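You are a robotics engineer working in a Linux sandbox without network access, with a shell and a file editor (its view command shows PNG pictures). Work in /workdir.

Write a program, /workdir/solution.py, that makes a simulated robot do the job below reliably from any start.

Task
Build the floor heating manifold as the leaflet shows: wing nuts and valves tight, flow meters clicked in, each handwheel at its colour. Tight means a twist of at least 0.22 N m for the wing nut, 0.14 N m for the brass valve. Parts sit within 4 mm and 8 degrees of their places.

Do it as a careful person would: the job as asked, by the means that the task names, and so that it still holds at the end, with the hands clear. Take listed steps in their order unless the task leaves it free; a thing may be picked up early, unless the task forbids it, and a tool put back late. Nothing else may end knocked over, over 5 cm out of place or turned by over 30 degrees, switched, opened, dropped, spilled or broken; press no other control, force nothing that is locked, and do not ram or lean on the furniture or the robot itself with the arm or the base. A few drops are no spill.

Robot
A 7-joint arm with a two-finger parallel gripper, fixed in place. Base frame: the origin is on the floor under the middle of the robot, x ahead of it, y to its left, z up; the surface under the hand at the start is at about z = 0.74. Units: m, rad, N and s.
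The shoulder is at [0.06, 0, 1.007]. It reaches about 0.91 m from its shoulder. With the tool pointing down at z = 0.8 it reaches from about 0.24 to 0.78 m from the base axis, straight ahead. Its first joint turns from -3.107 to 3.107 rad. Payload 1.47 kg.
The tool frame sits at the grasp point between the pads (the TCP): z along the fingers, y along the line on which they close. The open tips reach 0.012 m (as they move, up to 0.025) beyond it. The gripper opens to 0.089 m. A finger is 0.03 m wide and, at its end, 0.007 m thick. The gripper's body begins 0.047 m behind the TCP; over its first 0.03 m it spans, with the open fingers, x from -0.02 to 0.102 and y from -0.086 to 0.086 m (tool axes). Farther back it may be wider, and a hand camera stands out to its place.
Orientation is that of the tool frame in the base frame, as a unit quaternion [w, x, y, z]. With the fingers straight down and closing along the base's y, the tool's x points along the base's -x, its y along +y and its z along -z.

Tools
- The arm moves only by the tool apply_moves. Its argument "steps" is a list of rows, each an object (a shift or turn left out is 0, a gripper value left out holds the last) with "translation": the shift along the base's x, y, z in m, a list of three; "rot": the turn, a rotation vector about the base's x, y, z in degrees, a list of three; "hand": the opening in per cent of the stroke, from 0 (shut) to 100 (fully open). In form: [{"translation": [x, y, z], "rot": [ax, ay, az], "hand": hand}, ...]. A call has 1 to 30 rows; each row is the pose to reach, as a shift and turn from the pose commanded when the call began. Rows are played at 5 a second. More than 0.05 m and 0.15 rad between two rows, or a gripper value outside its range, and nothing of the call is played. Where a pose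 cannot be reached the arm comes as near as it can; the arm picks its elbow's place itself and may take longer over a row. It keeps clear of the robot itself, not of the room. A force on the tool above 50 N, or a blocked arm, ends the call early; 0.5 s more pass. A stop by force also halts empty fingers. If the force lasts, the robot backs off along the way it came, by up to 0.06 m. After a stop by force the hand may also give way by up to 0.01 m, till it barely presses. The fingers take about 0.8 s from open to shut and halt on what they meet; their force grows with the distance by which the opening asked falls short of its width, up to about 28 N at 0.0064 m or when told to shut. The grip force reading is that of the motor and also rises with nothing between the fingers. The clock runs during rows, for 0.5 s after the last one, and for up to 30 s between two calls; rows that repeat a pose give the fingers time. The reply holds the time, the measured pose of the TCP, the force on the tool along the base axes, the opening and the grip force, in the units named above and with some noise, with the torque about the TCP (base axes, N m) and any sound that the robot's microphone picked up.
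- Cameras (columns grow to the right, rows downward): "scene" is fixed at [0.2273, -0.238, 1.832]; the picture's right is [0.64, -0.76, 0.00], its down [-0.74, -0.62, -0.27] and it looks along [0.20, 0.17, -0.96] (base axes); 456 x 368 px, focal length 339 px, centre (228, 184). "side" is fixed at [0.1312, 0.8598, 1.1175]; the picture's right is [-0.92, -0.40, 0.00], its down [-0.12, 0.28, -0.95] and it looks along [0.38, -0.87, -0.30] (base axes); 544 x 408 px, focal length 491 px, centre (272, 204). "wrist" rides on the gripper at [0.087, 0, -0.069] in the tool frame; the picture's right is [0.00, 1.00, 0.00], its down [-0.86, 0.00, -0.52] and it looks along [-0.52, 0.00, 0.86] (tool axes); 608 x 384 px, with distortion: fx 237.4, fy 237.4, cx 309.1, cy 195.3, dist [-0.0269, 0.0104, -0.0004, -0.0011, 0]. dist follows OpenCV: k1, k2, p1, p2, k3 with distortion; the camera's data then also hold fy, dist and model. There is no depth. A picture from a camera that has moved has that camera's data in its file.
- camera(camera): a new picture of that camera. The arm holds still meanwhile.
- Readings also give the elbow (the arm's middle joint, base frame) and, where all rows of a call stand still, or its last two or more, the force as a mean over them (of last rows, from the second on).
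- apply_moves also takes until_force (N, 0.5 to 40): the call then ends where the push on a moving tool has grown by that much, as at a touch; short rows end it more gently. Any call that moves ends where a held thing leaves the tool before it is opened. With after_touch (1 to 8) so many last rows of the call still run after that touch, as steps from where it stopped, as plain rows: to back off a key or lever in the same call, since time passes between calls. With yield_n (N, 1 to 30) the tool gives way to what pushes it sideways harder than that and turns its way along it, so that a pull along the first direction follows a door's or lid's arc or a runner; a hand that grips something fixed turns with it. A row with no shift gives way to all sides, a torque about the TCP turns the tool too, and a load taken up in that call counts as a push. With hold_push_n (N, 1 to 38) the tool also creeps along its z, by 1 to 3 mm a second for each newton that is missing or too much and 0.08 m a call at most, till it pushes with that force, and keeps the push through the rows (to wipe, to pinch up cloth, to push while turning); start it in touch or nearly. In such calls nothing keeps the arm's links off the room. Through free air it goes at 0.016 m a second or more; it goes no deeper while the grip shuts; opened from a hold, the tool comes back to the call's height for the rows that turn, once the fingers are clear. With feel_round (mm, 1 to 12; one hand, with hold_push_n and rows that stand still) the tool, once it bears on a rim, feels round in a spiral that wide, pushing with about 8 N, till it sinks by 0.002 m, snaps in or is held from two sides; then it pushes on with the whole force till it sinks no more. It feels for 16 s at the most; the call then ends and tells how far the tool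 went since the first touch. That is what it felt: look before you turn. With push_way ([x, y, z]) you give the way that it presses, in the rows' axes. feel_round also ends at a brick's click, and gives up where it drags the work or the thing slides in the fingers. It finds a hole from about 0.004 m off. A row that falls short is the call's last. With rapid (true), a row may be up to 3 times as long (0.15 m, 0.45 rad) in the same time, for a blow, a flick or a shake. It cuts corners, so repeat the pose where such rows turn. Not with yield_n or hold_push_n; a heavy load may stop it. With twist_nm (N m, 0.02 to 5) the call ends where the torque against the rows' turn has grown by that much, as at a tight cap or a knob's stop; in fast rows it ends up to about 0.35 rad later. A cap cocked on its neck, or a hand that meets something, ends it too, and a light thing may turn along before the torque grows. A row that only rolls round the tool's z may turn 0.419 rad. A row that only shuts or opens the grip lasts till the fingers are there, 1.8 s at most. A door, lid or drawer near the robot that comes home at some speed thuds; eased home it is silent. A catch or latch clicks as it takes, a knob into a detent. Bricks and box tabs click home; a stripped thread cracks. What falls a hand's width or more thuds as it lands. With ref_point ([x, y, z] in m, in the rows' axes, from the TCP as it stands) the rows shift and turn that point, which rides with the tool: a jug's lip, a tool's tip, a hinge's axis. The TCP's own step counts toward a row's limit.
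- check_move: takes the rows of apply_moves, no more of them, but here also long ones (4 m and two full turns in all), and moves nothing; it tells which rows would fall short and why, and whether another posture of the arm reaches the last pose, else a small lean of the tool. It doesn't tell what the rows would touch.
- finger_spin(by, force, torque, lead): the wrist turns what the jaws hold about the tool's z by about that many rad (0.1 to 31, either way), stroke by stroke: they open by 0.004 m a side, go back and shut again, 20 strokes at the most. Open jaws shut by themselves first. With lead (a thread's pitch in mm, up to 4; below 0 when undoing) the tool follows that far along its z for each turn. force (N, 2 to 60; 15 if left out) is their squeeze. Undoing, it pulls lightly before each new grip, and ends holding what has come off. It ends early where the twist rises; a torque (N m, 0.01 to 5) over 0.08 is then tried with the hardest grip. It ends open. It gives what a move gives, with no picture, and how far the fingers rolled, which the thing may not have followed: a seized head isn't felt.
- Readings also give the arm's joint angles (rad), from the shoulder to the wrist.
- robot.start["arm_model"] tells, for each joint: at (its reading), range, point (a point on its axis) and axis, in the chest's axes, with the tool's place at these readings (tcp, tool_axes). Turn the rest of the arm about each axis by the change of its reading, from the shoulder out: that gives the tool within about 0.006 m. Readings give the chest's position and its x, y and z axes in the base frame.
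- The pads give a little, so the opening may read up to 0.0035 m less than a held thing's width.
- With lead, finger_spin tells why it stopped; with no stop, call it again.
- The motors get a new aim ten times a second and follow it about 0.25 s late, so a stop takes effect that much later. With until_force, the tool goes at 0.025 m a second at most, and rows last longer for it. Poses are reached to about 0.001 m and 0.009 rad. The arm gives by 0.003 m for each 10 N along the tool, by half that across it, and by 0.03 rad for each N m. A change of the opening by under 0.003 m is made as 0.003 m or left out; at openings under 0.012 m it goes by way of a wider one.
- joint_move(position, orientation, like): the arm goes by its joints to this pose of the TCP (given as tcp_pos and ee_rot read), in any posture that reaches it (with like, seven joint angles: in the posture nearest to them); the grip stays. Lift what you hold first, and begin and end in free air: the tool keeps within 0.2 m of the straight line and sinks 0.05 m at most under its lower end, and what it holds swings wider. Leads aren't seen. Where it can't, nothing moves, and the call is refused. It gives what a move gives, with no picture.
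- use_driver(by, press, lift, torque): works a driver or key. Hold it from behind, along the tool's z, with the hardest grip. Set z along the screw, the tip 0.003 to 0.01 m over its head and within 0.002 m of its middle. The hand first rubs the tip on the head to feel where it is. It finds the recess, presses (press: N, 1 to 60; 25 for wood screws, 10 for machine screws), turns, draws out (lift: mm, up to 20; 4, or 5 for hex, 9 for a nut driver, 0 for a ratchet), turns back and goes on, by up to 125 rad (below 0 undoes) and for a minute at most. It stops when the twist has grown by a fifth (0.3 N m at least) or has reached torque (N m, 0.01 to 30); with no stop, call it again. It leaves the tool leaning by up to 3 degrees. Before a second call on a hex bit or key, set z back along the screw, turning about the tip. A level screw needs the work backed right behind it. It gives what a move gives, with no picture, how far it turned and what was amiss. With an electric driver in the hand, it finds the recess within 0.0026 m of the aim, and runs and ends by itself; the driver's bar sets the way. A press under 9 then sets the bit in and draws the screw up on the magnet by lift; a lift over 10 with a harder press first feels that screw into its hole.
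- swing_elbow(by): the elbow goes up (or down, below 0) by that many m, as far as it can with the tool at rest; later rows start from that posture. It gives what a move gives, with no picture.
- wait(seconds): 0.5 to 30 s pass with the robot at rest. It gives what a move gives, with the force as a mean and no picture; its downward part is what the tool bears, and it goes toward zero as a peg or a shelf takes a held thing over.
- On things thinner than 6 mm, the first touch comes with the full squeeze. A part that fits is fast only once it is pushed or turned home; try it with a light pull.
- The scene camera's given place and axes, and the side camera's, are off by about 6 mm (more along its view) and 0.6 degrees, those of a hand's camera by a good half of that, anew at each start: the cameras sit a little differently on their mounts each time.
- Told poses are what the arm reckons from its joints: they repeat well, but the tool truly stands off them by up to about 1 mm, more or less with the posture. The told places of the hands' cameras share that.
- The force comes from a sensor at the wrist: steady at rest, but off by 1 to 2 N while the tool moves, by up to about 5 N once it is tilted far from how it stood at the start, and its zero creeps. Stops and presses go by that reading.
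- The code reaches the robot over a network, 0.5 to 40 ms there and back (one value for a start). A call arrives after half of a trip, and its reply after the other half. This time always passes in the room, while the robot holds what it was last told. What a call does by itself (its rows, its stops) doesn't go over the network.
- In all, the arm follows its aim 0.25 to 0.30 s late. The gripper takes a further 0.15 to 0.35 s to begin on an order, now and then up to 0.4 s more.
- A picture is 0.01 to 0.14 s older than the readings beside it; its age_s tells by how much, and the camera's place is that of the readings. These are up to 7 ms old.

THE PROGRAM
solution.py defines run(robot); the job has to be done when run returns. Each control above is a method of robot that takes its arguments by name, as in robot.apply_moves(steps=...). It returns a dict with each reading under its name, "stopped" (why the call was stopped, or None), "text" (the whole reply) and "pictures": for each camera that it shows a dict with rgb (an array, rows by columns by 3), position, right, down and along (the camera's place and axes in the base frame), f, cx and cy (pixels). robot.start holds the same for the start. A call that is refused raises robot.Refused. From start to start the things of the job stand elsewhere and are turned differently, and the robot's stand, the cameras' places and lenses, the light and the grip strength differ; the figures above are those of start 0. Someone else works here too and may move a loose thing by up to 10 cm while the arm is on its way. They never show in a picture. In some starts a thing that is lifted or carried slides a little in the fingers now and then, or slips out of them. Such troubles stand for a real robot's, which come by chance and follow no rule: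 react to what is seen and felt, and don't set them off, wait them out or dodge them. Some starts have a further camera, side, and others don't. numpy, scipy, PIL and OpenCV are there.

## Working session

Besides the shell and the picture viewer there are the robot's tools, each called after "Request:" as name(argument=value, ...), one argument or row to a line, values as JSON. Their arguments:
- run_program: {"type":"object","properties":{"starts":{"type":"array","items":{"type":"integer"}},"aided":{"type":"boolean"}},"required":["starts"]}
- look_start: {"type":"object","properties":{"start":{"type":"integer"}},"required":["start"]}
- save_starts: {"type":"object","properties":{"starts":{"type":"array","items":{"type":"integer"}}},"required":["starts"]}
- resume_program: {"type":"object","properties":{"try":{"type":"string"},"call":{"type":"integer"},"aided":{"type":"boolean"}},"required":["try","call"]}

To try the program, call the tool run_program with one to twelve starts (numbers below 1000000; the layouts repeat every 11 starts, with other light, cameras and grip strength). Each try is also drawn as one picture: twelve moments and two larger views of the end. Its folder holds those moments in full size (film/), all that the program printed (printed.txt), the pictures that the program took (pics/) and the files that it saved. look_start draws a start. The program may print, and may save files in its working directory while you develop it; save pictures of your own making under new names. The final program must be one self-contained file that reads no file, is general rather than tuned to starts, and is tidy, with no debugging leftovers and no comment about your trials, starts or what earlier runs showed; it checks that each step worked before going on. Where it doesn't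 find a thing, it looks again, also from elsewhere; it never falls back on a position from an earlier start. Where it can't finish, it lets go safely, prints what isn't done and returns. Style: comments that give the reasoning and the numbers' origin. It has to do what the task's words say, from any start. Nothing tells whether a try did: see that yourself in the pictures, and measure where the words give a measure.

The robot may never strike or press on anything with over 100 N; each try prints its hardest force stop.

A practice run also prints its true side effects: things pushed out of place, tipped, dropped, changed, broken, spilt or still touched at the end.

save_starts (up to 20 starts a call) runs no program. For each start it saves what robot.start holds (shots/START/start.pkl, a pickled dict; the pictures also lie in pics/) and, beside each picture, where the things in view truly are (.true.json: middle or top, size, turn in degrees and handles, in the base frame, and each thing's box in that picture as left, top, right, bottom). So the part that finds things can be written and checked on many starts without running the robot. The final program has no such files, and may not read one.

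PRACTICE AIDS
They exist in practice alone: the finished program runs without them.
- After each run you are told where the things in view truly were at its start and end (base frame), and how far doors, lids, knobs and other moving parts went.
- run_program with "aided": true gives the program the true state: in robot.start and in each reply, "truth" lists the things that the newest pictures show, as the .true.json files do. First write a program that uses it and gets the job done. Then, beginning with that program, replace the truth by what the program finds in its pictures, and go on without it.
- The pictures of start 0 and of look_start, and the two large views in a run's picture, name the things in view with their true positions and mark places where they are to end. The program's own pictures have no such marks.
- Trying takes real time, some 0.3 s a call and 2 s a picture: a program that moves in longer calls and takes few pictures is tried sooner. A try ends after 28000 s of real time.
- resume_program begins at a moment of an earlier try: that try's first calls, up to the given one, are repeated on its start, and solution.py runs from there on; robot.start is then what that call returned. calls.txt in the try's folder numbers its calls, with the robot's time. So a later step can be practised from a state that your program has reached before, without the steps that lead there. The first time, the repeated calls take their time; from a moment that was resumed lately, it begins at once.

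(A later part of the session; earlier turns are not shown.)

View /workdir/v/all_scene.png

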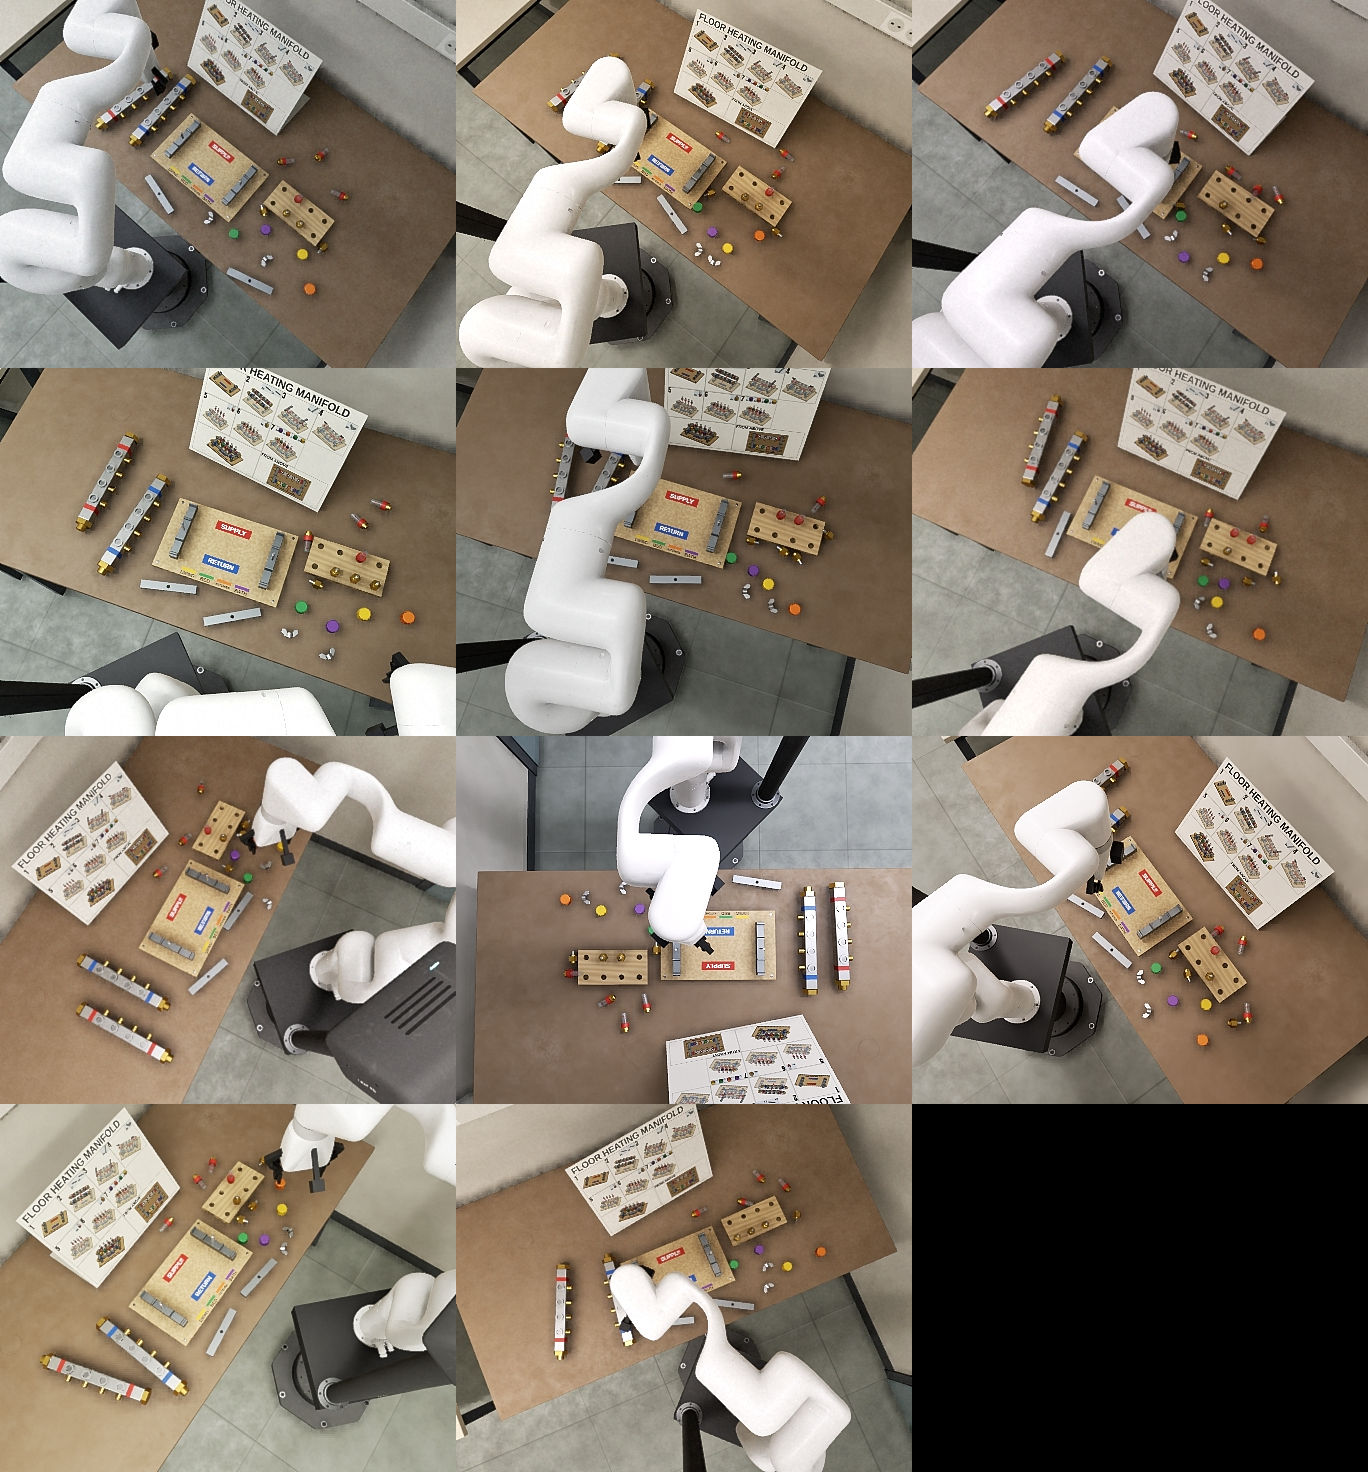

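View /workdir/v/all_wrist.png

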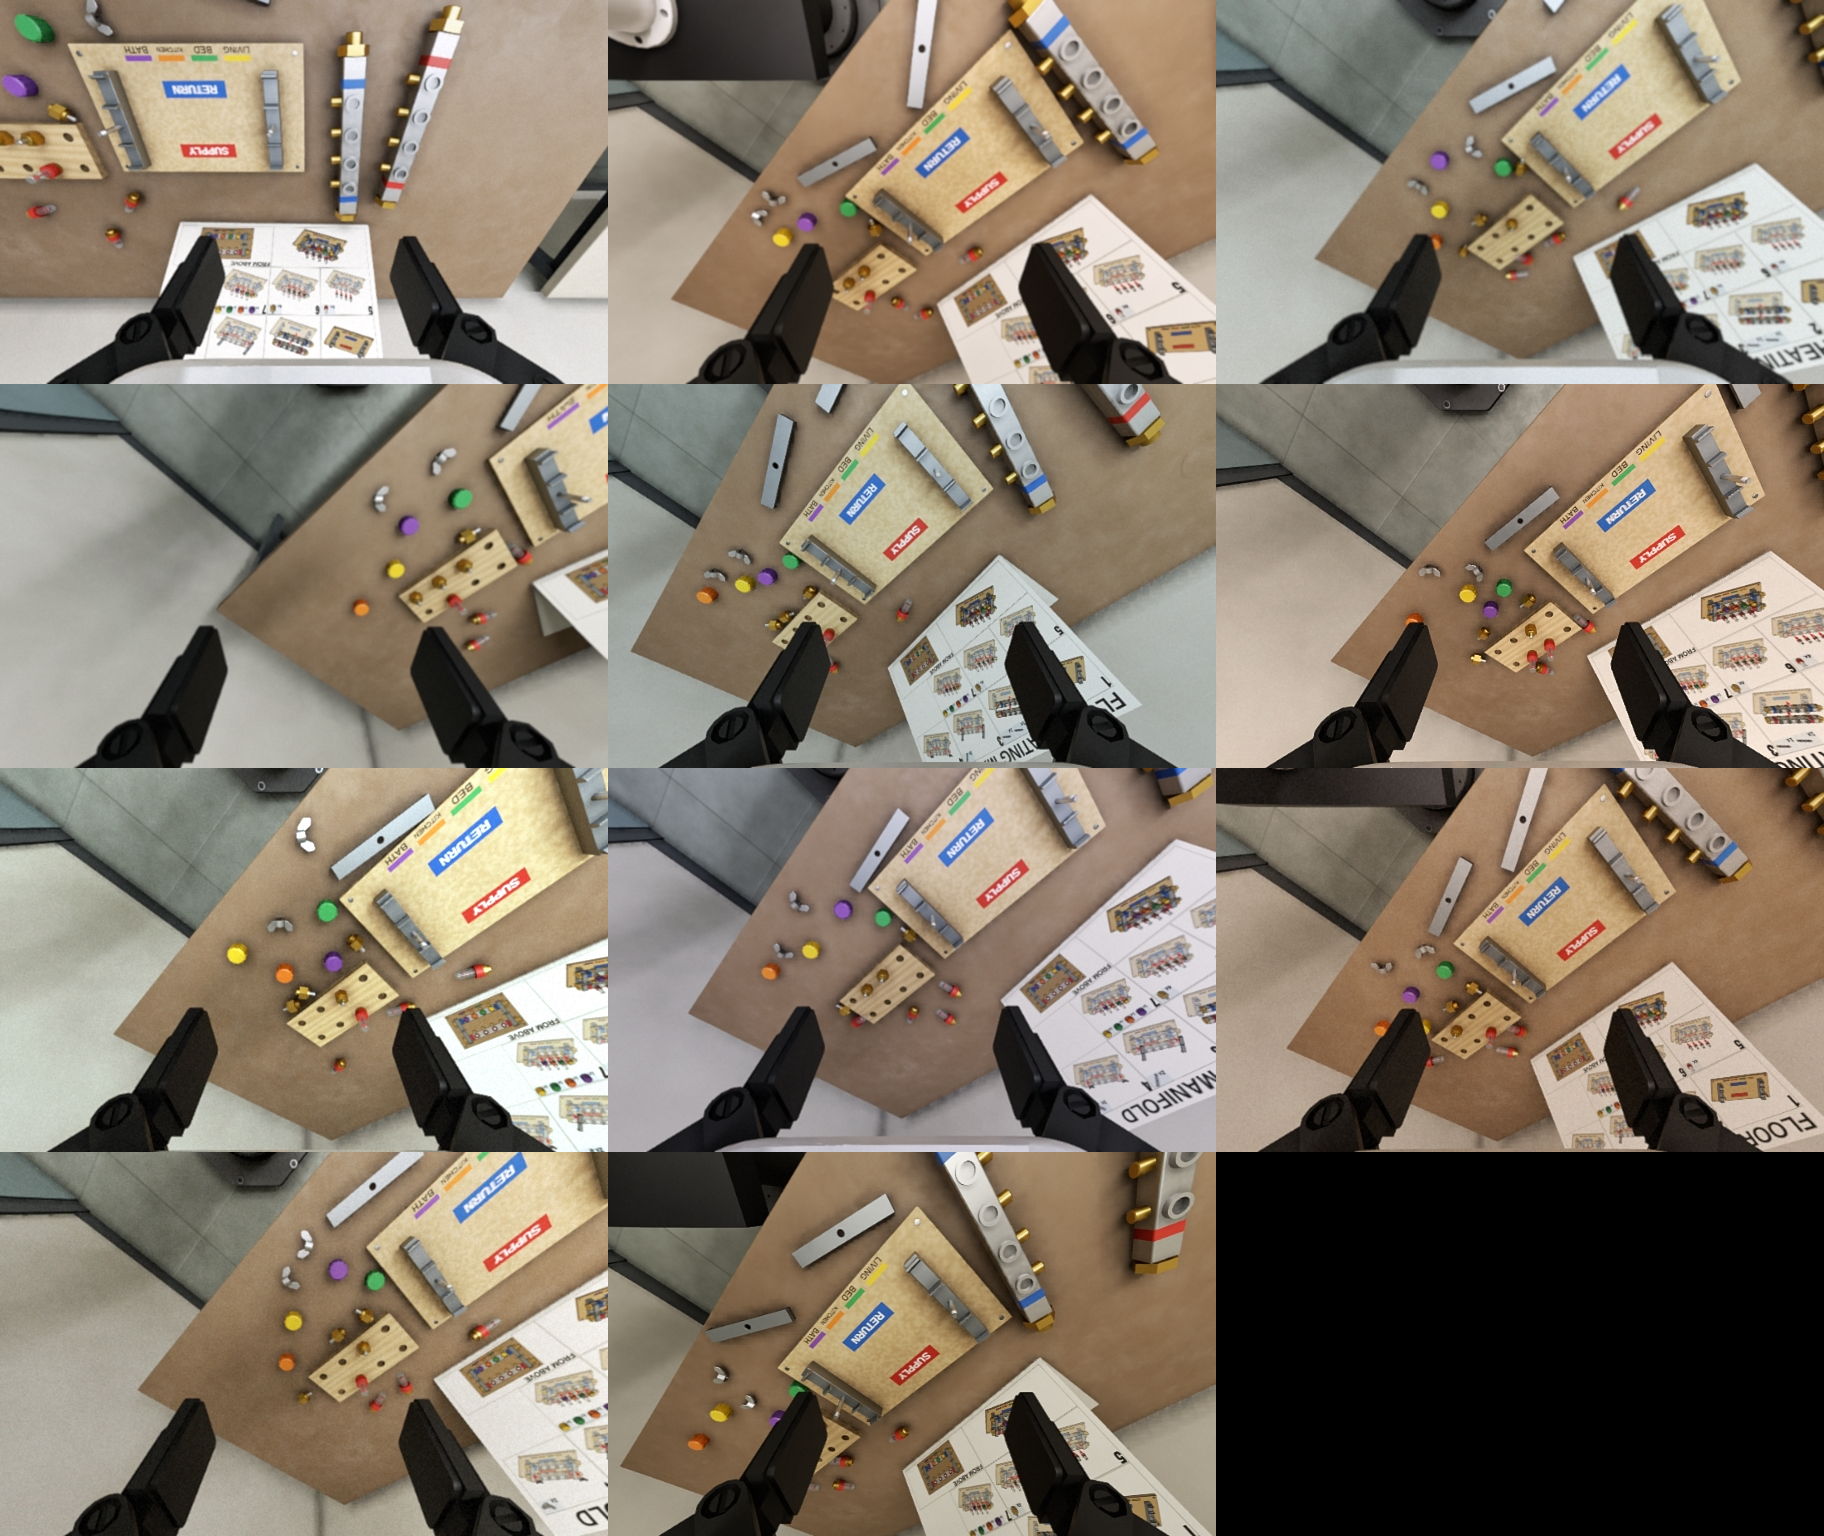

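View /workdir/v/all_side.png

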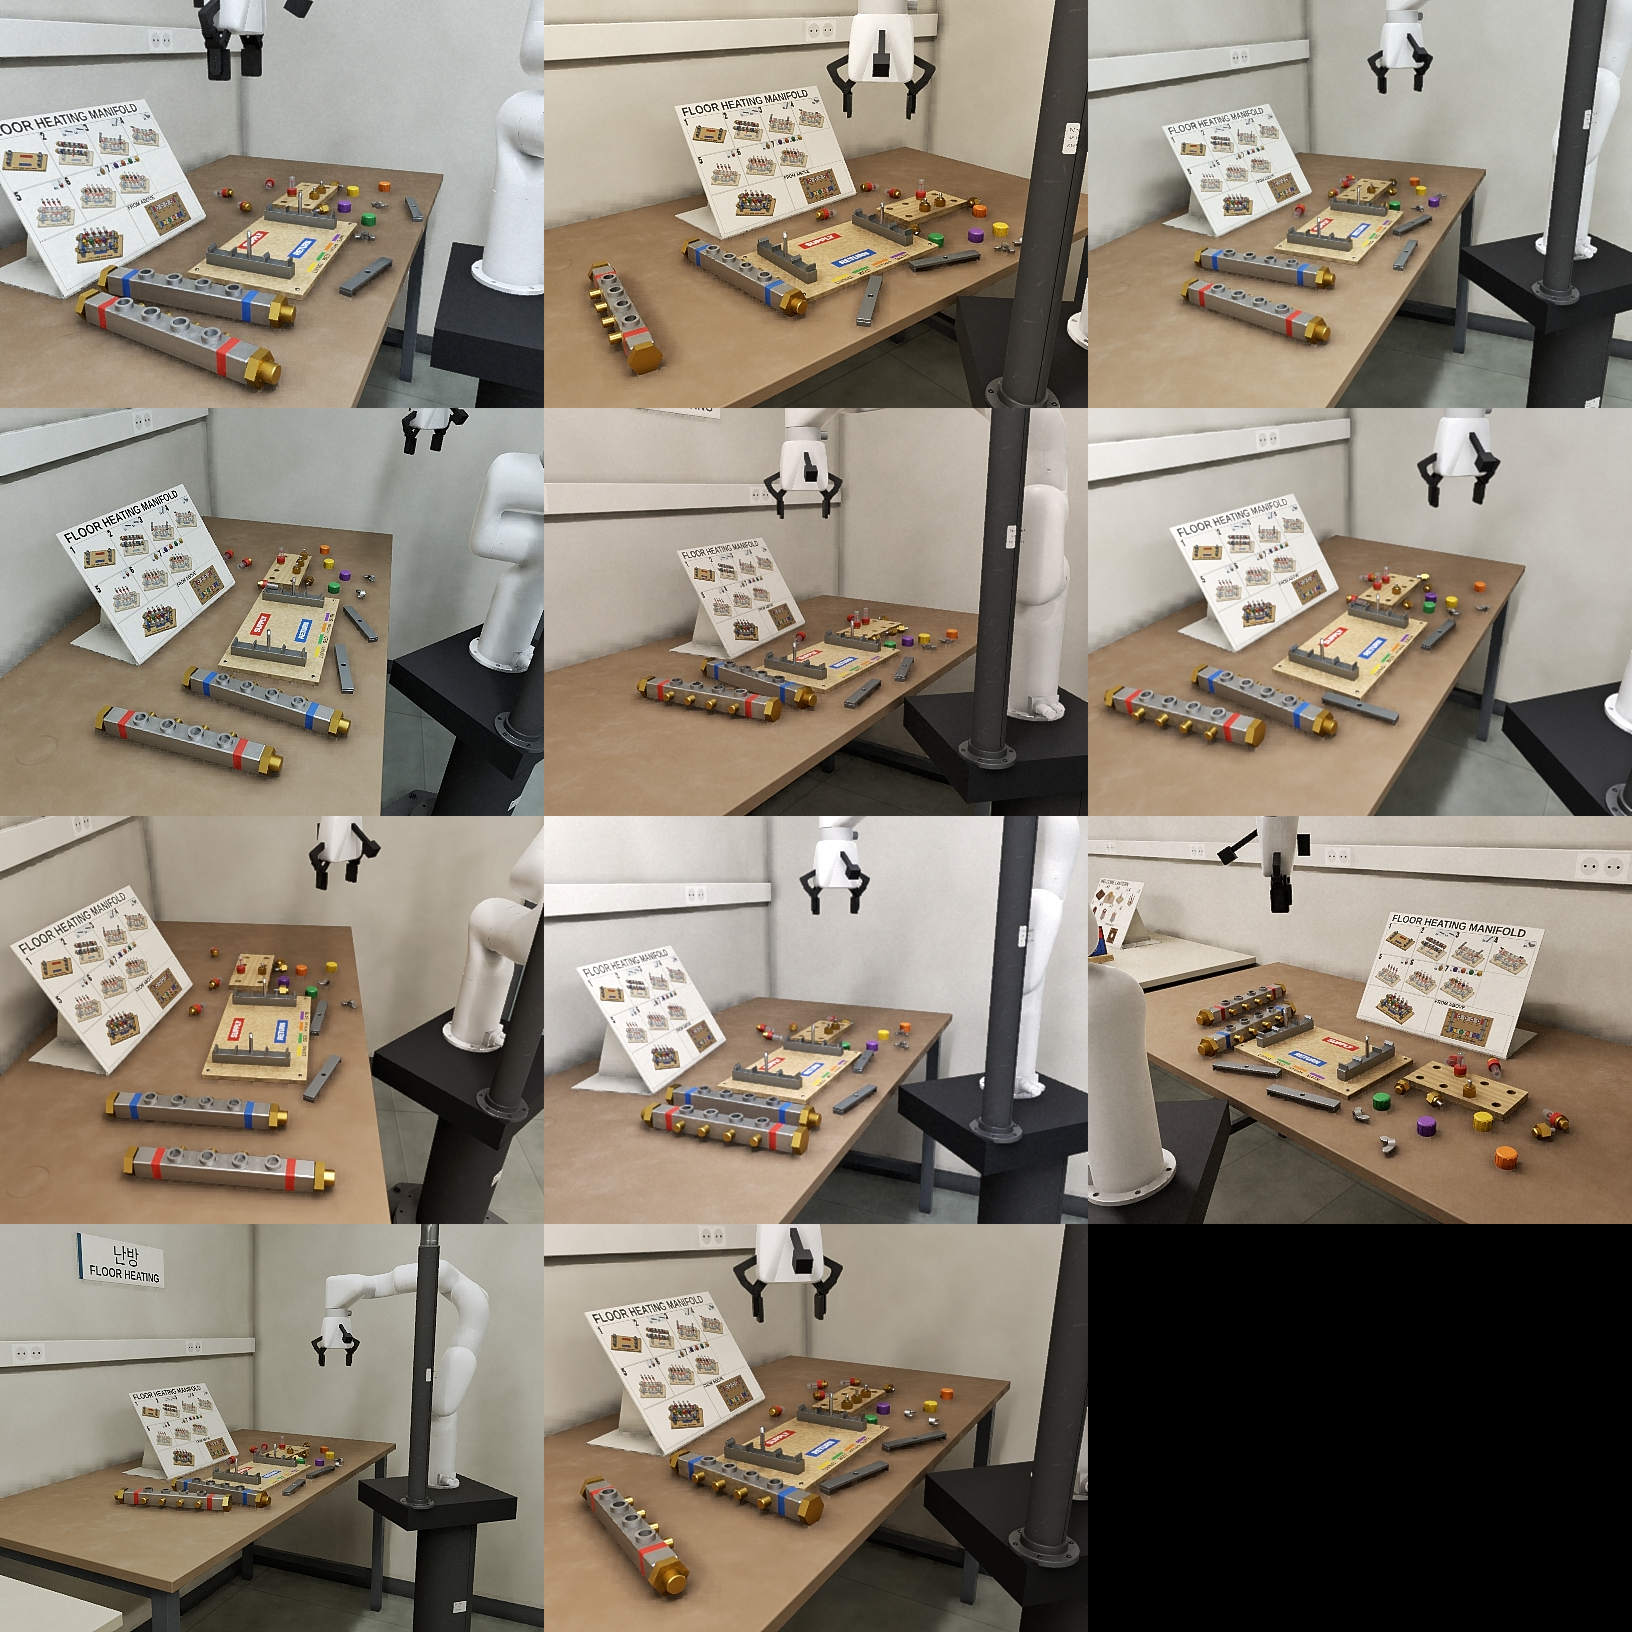

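Request:
look_start(
  start=3,
)

```text
t: 0.0
tcp_pos: [0.4773, -0.1203, 1.1006]
ee_rot: [0.0, 0.0, 1.0, 0.0]
contact_force: [0.0, 0.0, 0.0]
wrist_torque: [0.0, 0.0, 0.0]
opening: 0.0888
grasp_force: 0.2
joint angles: [-0.976, -0.182, 0.623, 1.813, 0.105, 1.477, 2.77]
elbow: [0.0789, 0.026, 1.3028]
chest position: [-0.0, 0.0, 1.007]
chest axes: [[1.0, 0.0, 0.0], [0.0, 1.0, 0.0], [0.0, 0.0, 1.0]]
pictures: runs/002_start3/pics/000_scene.png, runs/002_start3/pics/000_wrist.png, runs/002_start3/pics/000_side.png
```

View /workdir/runs/002_start3/pics/000_scene.png

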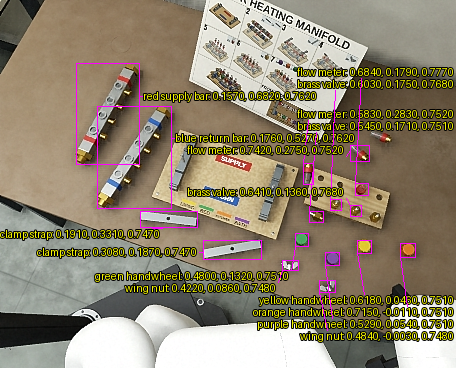

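```bash
cd /workdir; cat > geo.py <<'EOF'
import numpy as np, json, cv2
def load(p):
    c=json.load(open(p+'.json')); c={k:(np.array(v,float) if isinstance(v,list) else v) for k,v in c.items()}
    c['rgb']=cv2.imread(p+'.png')[:,:,::-1].copy(); return c
def K(c): return np.array([[c['f'],0,c['cx']],[0,c.get('fy',c['f']),c['cy']],[0,0,1.]])
def ray(c,uv):
    uv=np.array(uv,float).reshape(-1,1,2)
    n=cv2.undistortPoints(uv,K(c),c.get('dist',np.zeros(5))).reshape(-1,2)
    d=n[:,:1]*c['right']+n[:,1:]*c['down']+c['along']
    return d/np.linalg.norm(d,axis=1)[:,None]
def onz(c,uv,z):
    d=ray(c,uv); return c['position']+d*((z-c['position'][2])/d[:,2])[:,None]
def tri(obs):
    A=np.zeros((3,3));b=np.zeros(3)
    for c,uv in obs:
        d=ray(c,uv)[0];P=np.eye(3)-np.outer(d,d);A+=P;b+=P@c['position']
    return np.linalg.solve(A,b)
def proj(c,P):
    P=np.array(P,float).reshape(-1,3)-c['position']
    Q=np.stack([P@c['right'],P@c['down'],P@c['along']],1)
    return cv2.projectPoints(Q,np.zeros(3),np.zeros(3),K(c),c.get('dist',np.zeros(5)))[0].reshape(-1,2)
EOF
python3 -c "
from geo import *
w=load('shots/0/pics/000_wrist');s=load('shots/0/pics/000_scene');d=load('shots/0/pics/000_side')
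print(onz(w,[[180,222],[369,225]],0.74))
print(tri([(s,[322,42]),(d,[146,99])]))
print(onz(w,[[69,43],[304,43],[305,173],[107,171]],0.752))
"

```

```text
[[ 0.697151   -0.06300763  0.74      ]
 [ 0.70264523  0.35669641  0.74      ]]
[ 0.85276845 -0.04406204  1.02513323]
[[ 0.36234434 -0.12680891  0.752     ]
 [ 0.3619347   0.21492329  0.752     ]
 [ 0.56995734  0.21523538  0.752     ]
 [ 0.56730008 -0.16152479  0.752     ]]
```

```bash
cd /workdir; cat > base.py <<'EOF'
import numpy as np, pickle
from scipy.spatial.transform import Rotation as Rot
def qR(q): return Rot.from_quat([q[1],q[2],q[3],q[0]]).as_matrix()
def Rq(R):
    q=Rot.from_matrix(R).as_quat(); return [float(q[3]),float(q[0]),float(q[1]),float(q[2])]
def rv(v): return Rot.from_rotvec(v).as_matrix()
def Rz(a): return rv([0,0,a])
def Ry(a): return rv([0,a,0])
def Rx(a): return rv([a,0,0])
DOWN=np.diag([-1.,1,-1])
D=np.pi/180
class Arm:
    def __init__(s,robot):
        s.r=robot; s.last=robot.start
        s.p=np.array(robot.start['tcp_pos']); s.R=qR(robot.start['ee_rot']); s.n=0
    def sync(s):
        s.p=np.array(s.last['tcp_pos']); s.R=qR(s.last['ee_rot'])
    def go(s,p=None,R=None,hand=None,step=0.04,rstep=0.13,hold=0,**kw):
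        p=s.p if p is None else np.array(p,float); R=s.R if R is None else R
        while True:
            d=p-s.p; w=Rot.from_matrix(R@s.R.T).as_rotvec()
            n=max(1,int(np.ceil(max(np.linalg.norm(d)/step,np.linalg.norm(w)/rstep))))
            m=min(n,30-hold)
            rows=[dict(translation=(d*i/n).tolist(),rot=(w*i/n/D).tolist()) for i in range(1,m+1)]
            if m==n: rows+=[dict(rows[-1]) for _ in range(hold)]
            if hand is not None:
                for r in rows: r['hand']=hand
            s.last=s.r.apply_moves(steps=rows,**kw)
            if s.last['stopped']:
                print('stopped',s.last['stopped']); s.sync(); return s.last
            s.p=s.p+d*m/n; s.R=rv(w*m/n)@s.R
            if m==n: return s.last
    def pic(s,cam='wrist'):
        r=s.r.camera(camera=cam); return r['pictures'][cam]
    def lookat(s,target,R,dist):
        along=R@np.array([-0.517,0,0.856]); c=np.array(target)-along*dist
        return s.go(c-R@np.array([0.087,0,-0.069]),R)
EOF
cat base.py > solution.py; cat >> solution.py <<'EOF'
def run(robot):
    a=Arm(robot)
    r=a.go(a.p+[0,0,0.01]); print(r['text']); print(r.keys(), list(r['pictures']))
    R=Ry(-31*D)@DOWN
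    b=np.array([0.70,0.147,0.74]); up=np.array([0.47,0,0.88]); y=np.array([0,1.,0])
    a.lookat(b+up*0.16,R,0.28); a.pic()
    for v,ys in ((0.235,(0.155,0.05,-0.05,-0.155)),(0.145,(-0.06,0.05,0.155)),(0.055,(0.1,-0.1))):
        for yy in ys:
            a.lookat(b+up*v+y*yy,R if v>0.1 else Ry(-15*D)@DOWN,0.145 if v>0.1 else 0.16); a.pic()
            print(a.last['tcp_pos'],a.p, a.last['contact_force'])
    a.go([0.5,0,0.98],DOWN)
    Rv=Ry(31*D)@DOWN
    for t,dd in (([0.47,0.03,0.75],0.3),([0.47,0.16,0.77],0.17),([0.47,-0.11,0.77],0.17),([0.53,-0.28,0.76],0.2),([0.38,-0.25,0.75],0.2),([0.49,0.34,0.77],0.25)):
        a.lookat(t,Rv,dd); a.pic(); print(a.last['tcp_pos'],a.p)
    a.go([0.5,0,0.98],DOWN)
    for t,dd in (([0.47,0.16,0.77],0.17),([0.47,-0.11,0.77],0.17),([0.5,-0.24,0.76],0.17),([0.64,-0.17,0.75],0.16),([0.34,-0.28,0.75],0.15),([0.33,-0.1,0.75],0.15),([0.284,0.1,0.75],0.15)):
        a.lookat(t,DOWN,dd); a.pic(); print(a.last['tcp_pos'],a.p)
    print(a.last['text'])
EOF
```

```text
(no output)
```

Request:
run_program(
  starts=[0],
  aided=true,
)

```text
start 0: the program ran to its end; ended at 50 s after 49 calls; force stops 0; side effects: none; picture: runs/003_start0/film.png
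truly, at the start (base frame, m): blue return bar middle [0.506, 0.29, 0.762], turned 3.0 degrees; red supply bar middle [0.475, 0.394, 0.762], turned -7.0 degrees; clamp strap middle [0.284, 0.1, 0.747], turned -15.0 degrees; clamp strap middle [0.265, -0.299, 0.747], turned -165.0 degrees; yellow handwheel middle [0.432, -0.374, 0.751], turned -159.0 degrees; green handwheel middle [0.344, -0.171, 0.751], turned -70.0 degrees; orange handwheel middle [0.364, -0.453, 0.751], turned -133.0 degrees; purple handwheel middle [0.418, -0.239, 0.751], turned 17.0 degrees; wing nut middle [0.331, -0.078, 0.748], turned -165.0 degrees; wing nut middle [0.347, -0.299, 0.748], turned -7.0 degrees; brass valve middle [0.462, -0.194, 0.751], turned 147.0 degrees; flow meter middle [0.641, -0.147, 0.752], turned -41.0 degrees; brass valve middle [0.5, -0.257, 0.768], turned -90.0 degrees; flow meter middle [0.56, -0.257, 0.777], turned -90.0 degrees; brass valve middle [0.5, -0.311, 0.768], turned -90.0 degrees; flow meter middle [0.74, -0.225, 0.752], turned -7.0 degrees
truly, at the end (base frame, m): blue return bar middle [0.506, 0.29, 0.762], turned 3.0 degrees; red supply bar middle [0.475, 0.394, 0.762], turned -7.0 degrees; clamp strap middle [0.284, 0.1, 0.747], turned -15.0 degrees; clamp strap middle [0.265, -0.299, 0.747], turned -165.0 degrees; yellow handwheel middle [0.432, -0.374, 0.751], turned -159.0 degrees; green handwheel middle [0.344, -0.171, 0.751], turned -70.0 degrees; orange handwheel middle [0.364, -0.453, 0.751], turned -133.0 degrees; purple handwheel middle [0.418, -0.239, 0.751], turned 17.0 degrees; wing nut middle [0.331, -0.078, 0.748], turned -165.0 degrees; wing nut middle [0.347, -0.299, 0.748], turned -7.0 degrees; brass valve middle [0.462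, -0.194, 0.751], turned 147.0 degrees; flow meter middle [0.641, -0.147, 0.752], turned -41.0 degrees; brass valve middle [0.5, -0.257, 0.768], turned -90.0 degrees; flow meter middle [0.56, -0.257, 0.777], turned -90.0 degrees; brass valve middle [0.5, -0.311, 0.768], turned -90.0 degrees; flow meter middle [0.74, -0.225, 0.752], turned -7.0 degrees
1.0, -0.001]
contact_force: [-0.1, 0.2, 0.0]
wrist_torque: [-0.03, -0.02, 0.01]
opening: 0.0888
grasp_force: 0.1
joint angles: [0.499, -0.061, 0.009, 1.735, -0.002, 1.47, -2.637]
elbow: [0.09, 0.017, 1.303]
joints allow a turn about the tool's z of: [5.585, -0.349]
chest position: [0.0001, -0.0001, 1.0071]
chest axes: [[1.0, 0.0, 0.0], [0.0, 1.0, 0.0], [0.0, 0.0, 1.0]]
dict_keys(['stopped', 'text', 't', 'tcp_pos', 'ee_rot', 'contact_force', 'wrist_torque', 'opening', 'grasp_force', 'joint angles', 'elbow', "joints allow a turn about the tool's z of", 'chest position', 'chest axes', 'truth', 'pictures']) []
[0.7923, 0.3015, 1.0007] [0.79237711 0.302      1.00024554] [-0.2, -0.1, 0.4]
[0.7929, 0.1984, 0.9999] [0.79237711 0.197      1.00024554] [-0.1, 0.2, 0.2]
[0.7925, 0.0974, 0.9998] [0.79237711 0.097      1.00024554] [-0.5, 0.1, 0.0]
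[0.7923, -0.0084, 0.9997] [ 0.79237711 -0.008       1.00024554] [-0.3, -0.2, -0.4]
[0.7505, 0.0867, 0.9211] [0.75007711 0.087      0.92104554] [0.0, -0.4, -0.1]
[0.7504, 0.1968, 0.9215] [0.75007711 0.197      0.92104554] [0.0, -0.7, -0.1]
[0.7495, 0.3047, 0.92] [0.75007711 0.302      0.92104554] [-1.3, 0.4, 0.6]
[0.7128, 0.2469, 0.8547] [0.71239482 0.247      0.85515206] [-0.2, 0.1, 0.4]
[0.7123, 0.0478, 0.8554] [0.71239482 0.047      0.85515206] [-0.3, 0.1, 0.2]
[0.5092, 0.0301, 0.946] [0.50835106 0.03       0.94605011]
[0.5094, 0.1603, 0.836] [0.50864783 0.16       0.83604883]
[0.5088, -0.1092, 0.8362] [ 0.50864783 -0.11        0.83604883]
[0.5577, -0.2507, 0.8519] [ 0.56857935 -0.28        0.85604912]
[0.4072, -0.2208, 0.8425] [ 0.41857935 -0.25        0.84604912]
[0.5163, 0.37, 0.913] [0.5284652  0.34       0.91604962]
[0.4577, 0.189, 0.8427] [0.46911 0.16    0.84652]
[0.4575, -0.0815, 0.8423] [ 0.46911 -0.11     0.84652]
[0.4879, -0.2113, 0.8325] [ 0.49911 -0.24     0.83652]
[0.6329, -0.1408, 0.8144] [ 0.64428 -0.17     0.81796]
[0.3381, -0.2517, 0.8062] [ 0.34945 -0.28     0.8094 ]
[0.328, -0.0713, 0.8058] [ 0.33945 -0.1      0.8094 ]
[0.2819, 0.1288, 0.8058] [0.29345 0.1     0.8094 ]
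t: 50.1
tcp_pos: [0.2819, 0.1288, 0.8058]
ee_rot: [0.001, 0.005, 1.0, 0.001]
contact_force: [-0.8, 0.4, 0.4]
wrist_torque: [-0.05, -0.12, 0.0]
opening: 0.0888
grasp_force: 0.0
joint angles: [-1.384, 1.595, 1.773, 2.852, -1.384, 1.649, -1.66]
elbow: [0.165, -0.2779, 1.01]
joints allow a turn about the tool's z of: [5.585, -1.396]
chest position: [0.0001, -0.0001, 1.0071]
chest axes: [[1.0, 0.0001, 0.0], [-0.0001, 1.0, 0.0], [0.0, 0.0, 1.0]]
```

```bash
cd /workdir; ls runs/003_start0 runs/003_start0/pics | head -100; cat runs/003_start0/calls.txt | head -60; head -30 runs/003_start0/printed.txt
```

```text
runs/003_start0:
calls.txt
film
film.png
pics
printed.txt
solution.py

runs/003_start0/pics:
000_scene.json
000_scene.png
000_side.json
000_side.png
000_wrist.json
000_wrist.png
003_wrist.json
003_wrist.png
005_wrist.json
005_wrist.png
008_wrist.json
008_wrist.png
010_wrist.json
010_wrist.png
012_wrist.json
012_wrist.png
014_wrist.json
014_wrist.png
017_wrist.json
017_wrist.png
019_wrist.json
019_wrist.png
021_wrist.json
021_wrist.png
024_wrist.json
024_wrist.png
028_wrist.json
028_wrist.png
030_wrist.json
030_wrist.png
032_wrist.json
032_wrist.png
035_wrist.json
035_wrist.png
037_wrist.json
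037_wrist.png
040_wrist.json
040_wrist.png
043_wrist.json
043_wrist.png
046_wrist.json
046_wrist.png
048_wrist.json
048_wrist.png
050_wrist.json
050_wrist.png
053_wrist.json
053_wrist.png
055_wrist.json
055_wrist.png
057_wrist.json
057_wrist.png
1 0.8 s apply_moves
2 2.8 s apply_moves
3 2.8 s camera
4 4.6 s apply_moves
5 4.6 s camera
6 6.6 s apply_moves
7 6.7 s camera
8 8.0 s apply_moves
9 8.1 s camera
10 9.4 s apply_moves
11 9.4 s camera
12 10.8 s apply_moves
13 10.9 s camera
14 12.1 s apply_moves
15 12.1 s camera
16 13.4 s apply_moves
17 13.4 s camera
18 15.4 s apply_moves
19 15.5 s camera
20 17.9 s apply_moves
21 17.9 s camera
22 21.1 s apply_moves
23 22.9 s apply_moves
24 22.9 s camera
25 24.5 s apply_moves
26 24.6 s camera
27 26.6 s apply_moves
28 26.6 s camera
29 28.6 s apply_moves
30 28.6 s camera
31 30.1 s apply_moves
32 30.2 s camera
33 34.1 s apply_moves
34 34.1 s camera
35 36.5 s apply_moves
36 38.5 s apply_moves
37 38.5 s camera
38 40.5 s apply_moves
39 40.6 s camera
40 42.0 s apply_moves
41 42.0 s camera
42 43.6 s apply_moves
43 43.6 s camera
44 46.7 s apply_moves
45 46.7 s camera
46 48.3 s apply_moves
47 48.3 s camera
48 50.1 s apply_moves
49 50.2 s camera
t: 0.8
tcp_pos: [0.461, 0.2226, 1.098]
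ee_rot: [0.0, -0.001, 1.0, -0.001]
contact_force: [-0.1, 0.2, 0.0]
wrist_torque: [-0.03, -0.02, 0.01]
opening: 0.0888
grasp_force: 0.1
joint angles: [0.499, -0.061, 0.009, 1.735, -0.002, 1.47, -2.637]
elbow: [0.09, 0.017, 1.303]
joints allow a turn about the tool's z of: [5.585, -0.349]
chest position: [0.0001, -0.0001, 1.0071]
chest axes: [[1.0, 0.0, 0.0], [0.0, 1.0, 0.0], [0.0, 0.0, 1.0]]
dict_keys(['stopped', 'text', 't', 'tcp_pos', 'ee_rot', 'contact_force', 'wrist_torque', 'opening', 'grasp_force', 'joint angles', 'elbow', "joints allow a turn about the tool's z of", 'chest position', 'chest axes', 'truth', 'pictures']) []
[0.7923, 0.3015, 1.0007] [0.79237711 0.302      1.00024554] [-0.2, -0.1, 0.4]
[0.7929, 0.1984, 0.9999] [0.79237711 0.197      1.00024554] [-0.1, 0.2, 0.2]
[0.7925, 0.0974, 0.9998] [0.79237711 0.097      1.00024554] [-0.5, 0.1, 0.0]
[0.7923, -0.0084, 0.9997] [ 0.79237711 -0.008       1.00024554] [-0.3, -0.2, -0.4]
[0.7505, 0.0867, 0.9211] [0.75007711 0.087      0.92104554] [0.0, -0.4, -0.1]
[0.7504, 0.1968, 0.9215] [0.75007711 0.197      0.92104554] [0.0, -0.7, -0.1]
[0.7495, 0.3047, 0.92] [0.75007711 0.302      0.92104554] [-1.3, 0.4, 0.6]
[0.7128, 0.2469, 0.8547] [0.71239482 0.247      0.85515206] [-0.2, 0.1, 0.4]
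[0.7123, 0.0478, 0.8554] [0.71239482 0.047      0.85515206] [-0.3, 0.1, 0.2]
[0.5092, 0.0301, 0.946] [0.50835106 0.03       0.94605011]
[0.5094, 0.1603, 0.836] [0.50864783 0.16       0.83604883]
[0.5088, -0.1092, 0.8362] [ 0.50864783 -0.11        0.83604883]
[0.5577, -0.2507, 0.8519] [ 0.56857935 -0.28        0.85604912]
[0.4072, -0.2208, 0.8425] [ 0.41857935 -0.25        0.84604912]
[0.5163, 0.37, 0.913] [0.5284652  0.34       0.91604962]
[0.4577, 0.189, 0.8427] [0.46911 0.16    0.84652]
[0.4575, -0.0815, 0.8423] [ 0.46911 -0.11     0.84652]
```

View /workdir/runs/003_start0/film.png

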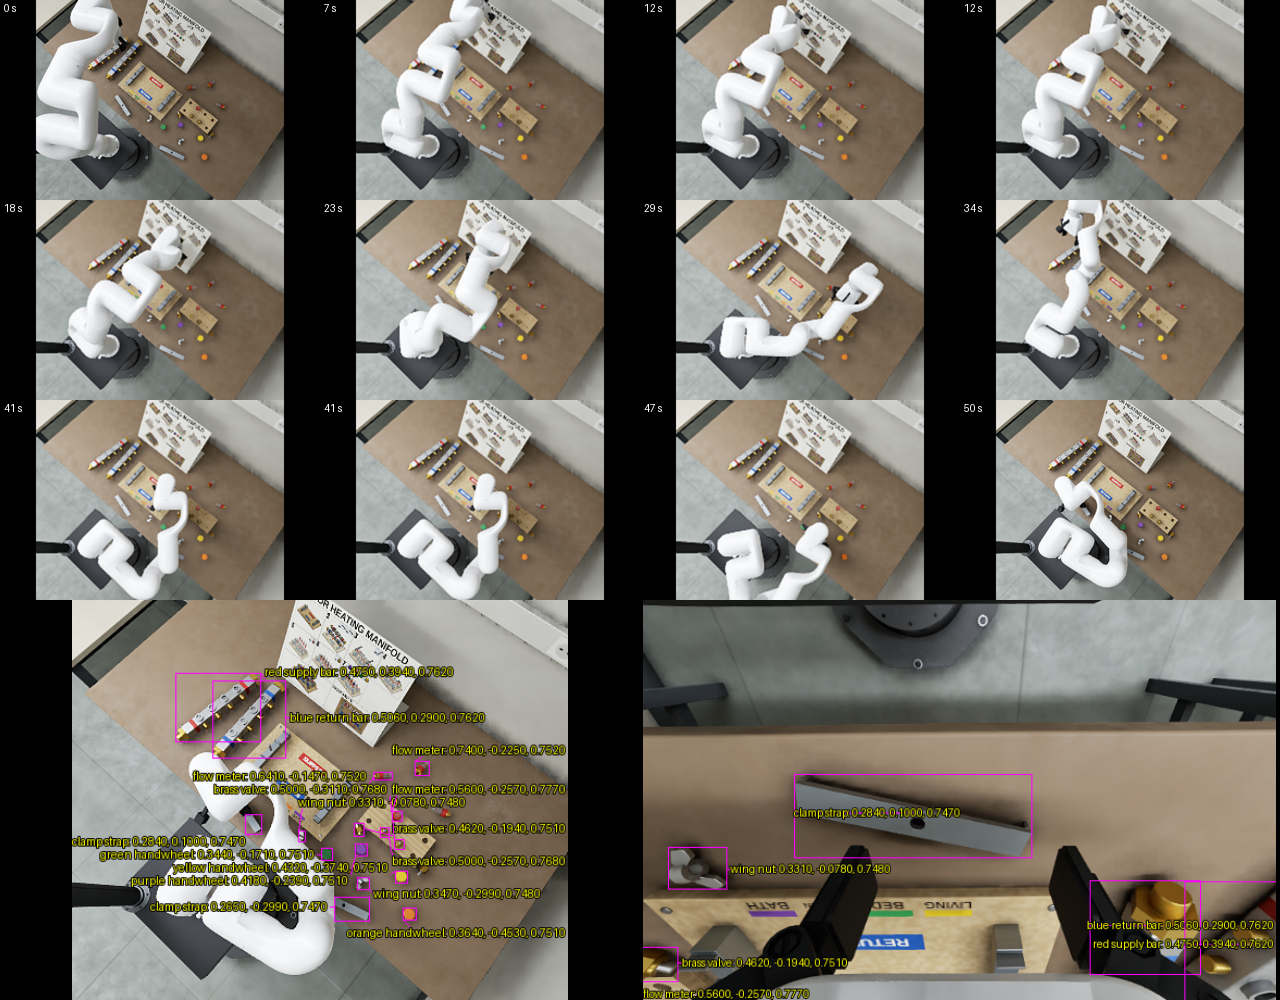

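```bash
cd /workdir; cat > mont.py <<'EOF'
import sys,cv2,numpy as np
# usage: mont.py out cols scale rot files...
out,cols,sc,rot=sys.argv[1],int(sys.argv[2]),float(sys.argv[3]),int(sys.argv[4])
ims=[]
for f in sys.argv[5:]:
    i=cv2.imread(f)
    if rot: i=i[::-1,::-1]
    i=cv2.resize(i,None,fx=sc,fy=sc,interpolation=cv2.INTER_CUBIC if sc>=1 else cv2.INTER_AREA)
    cv2.putText(i,f.split('/')[-1][:-4],(4,16),0,0.5,(0,255,255),1); ims.append(i)
h=max(i.shape[0] for i in ims);w=max(i.shape[1] for i in ims)
ims=[np.pad(i,((0,h-i.shape[0]),(0,w-i.shape[1]),(0,0))) for i in ims]
while len(ims)%cols: ims.append(ims[0]*0)
cv2.imwrite(out,np.vstack([np.hstack(ims[i:i+cols]) for i in range(0,len(ims),cols)]))
EOF
P=runs/003_start0/pics; python3 -c "
import cv2,numpy as np
P='$P'
def c(n):
    i=cv2.imread(f'{P}/{n}_wrist.png')[::-1,::-1][70:300,170:430]
    return cv2.resize(i,None,fx=3.2,fy=3.2,interpolation=cv2.INTER_CUBIC)
cv2.imwrite('v/l1.png',np.vstack([np.hstack([c('005'),c('008')]),np.hstack([c('010'),c('012')])]))
cv2.imwrite('v/l2.png',np.vstack([np.hstack([c('019'),c('017')]),np.hstack([c('014'),c('021')])]))
cv2.imwrite('v/l3.png',c('024'))
"; python3 mont.py v/l0.png 1 2 1 $P/003_wrist.png
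```

```text
(no output)
```

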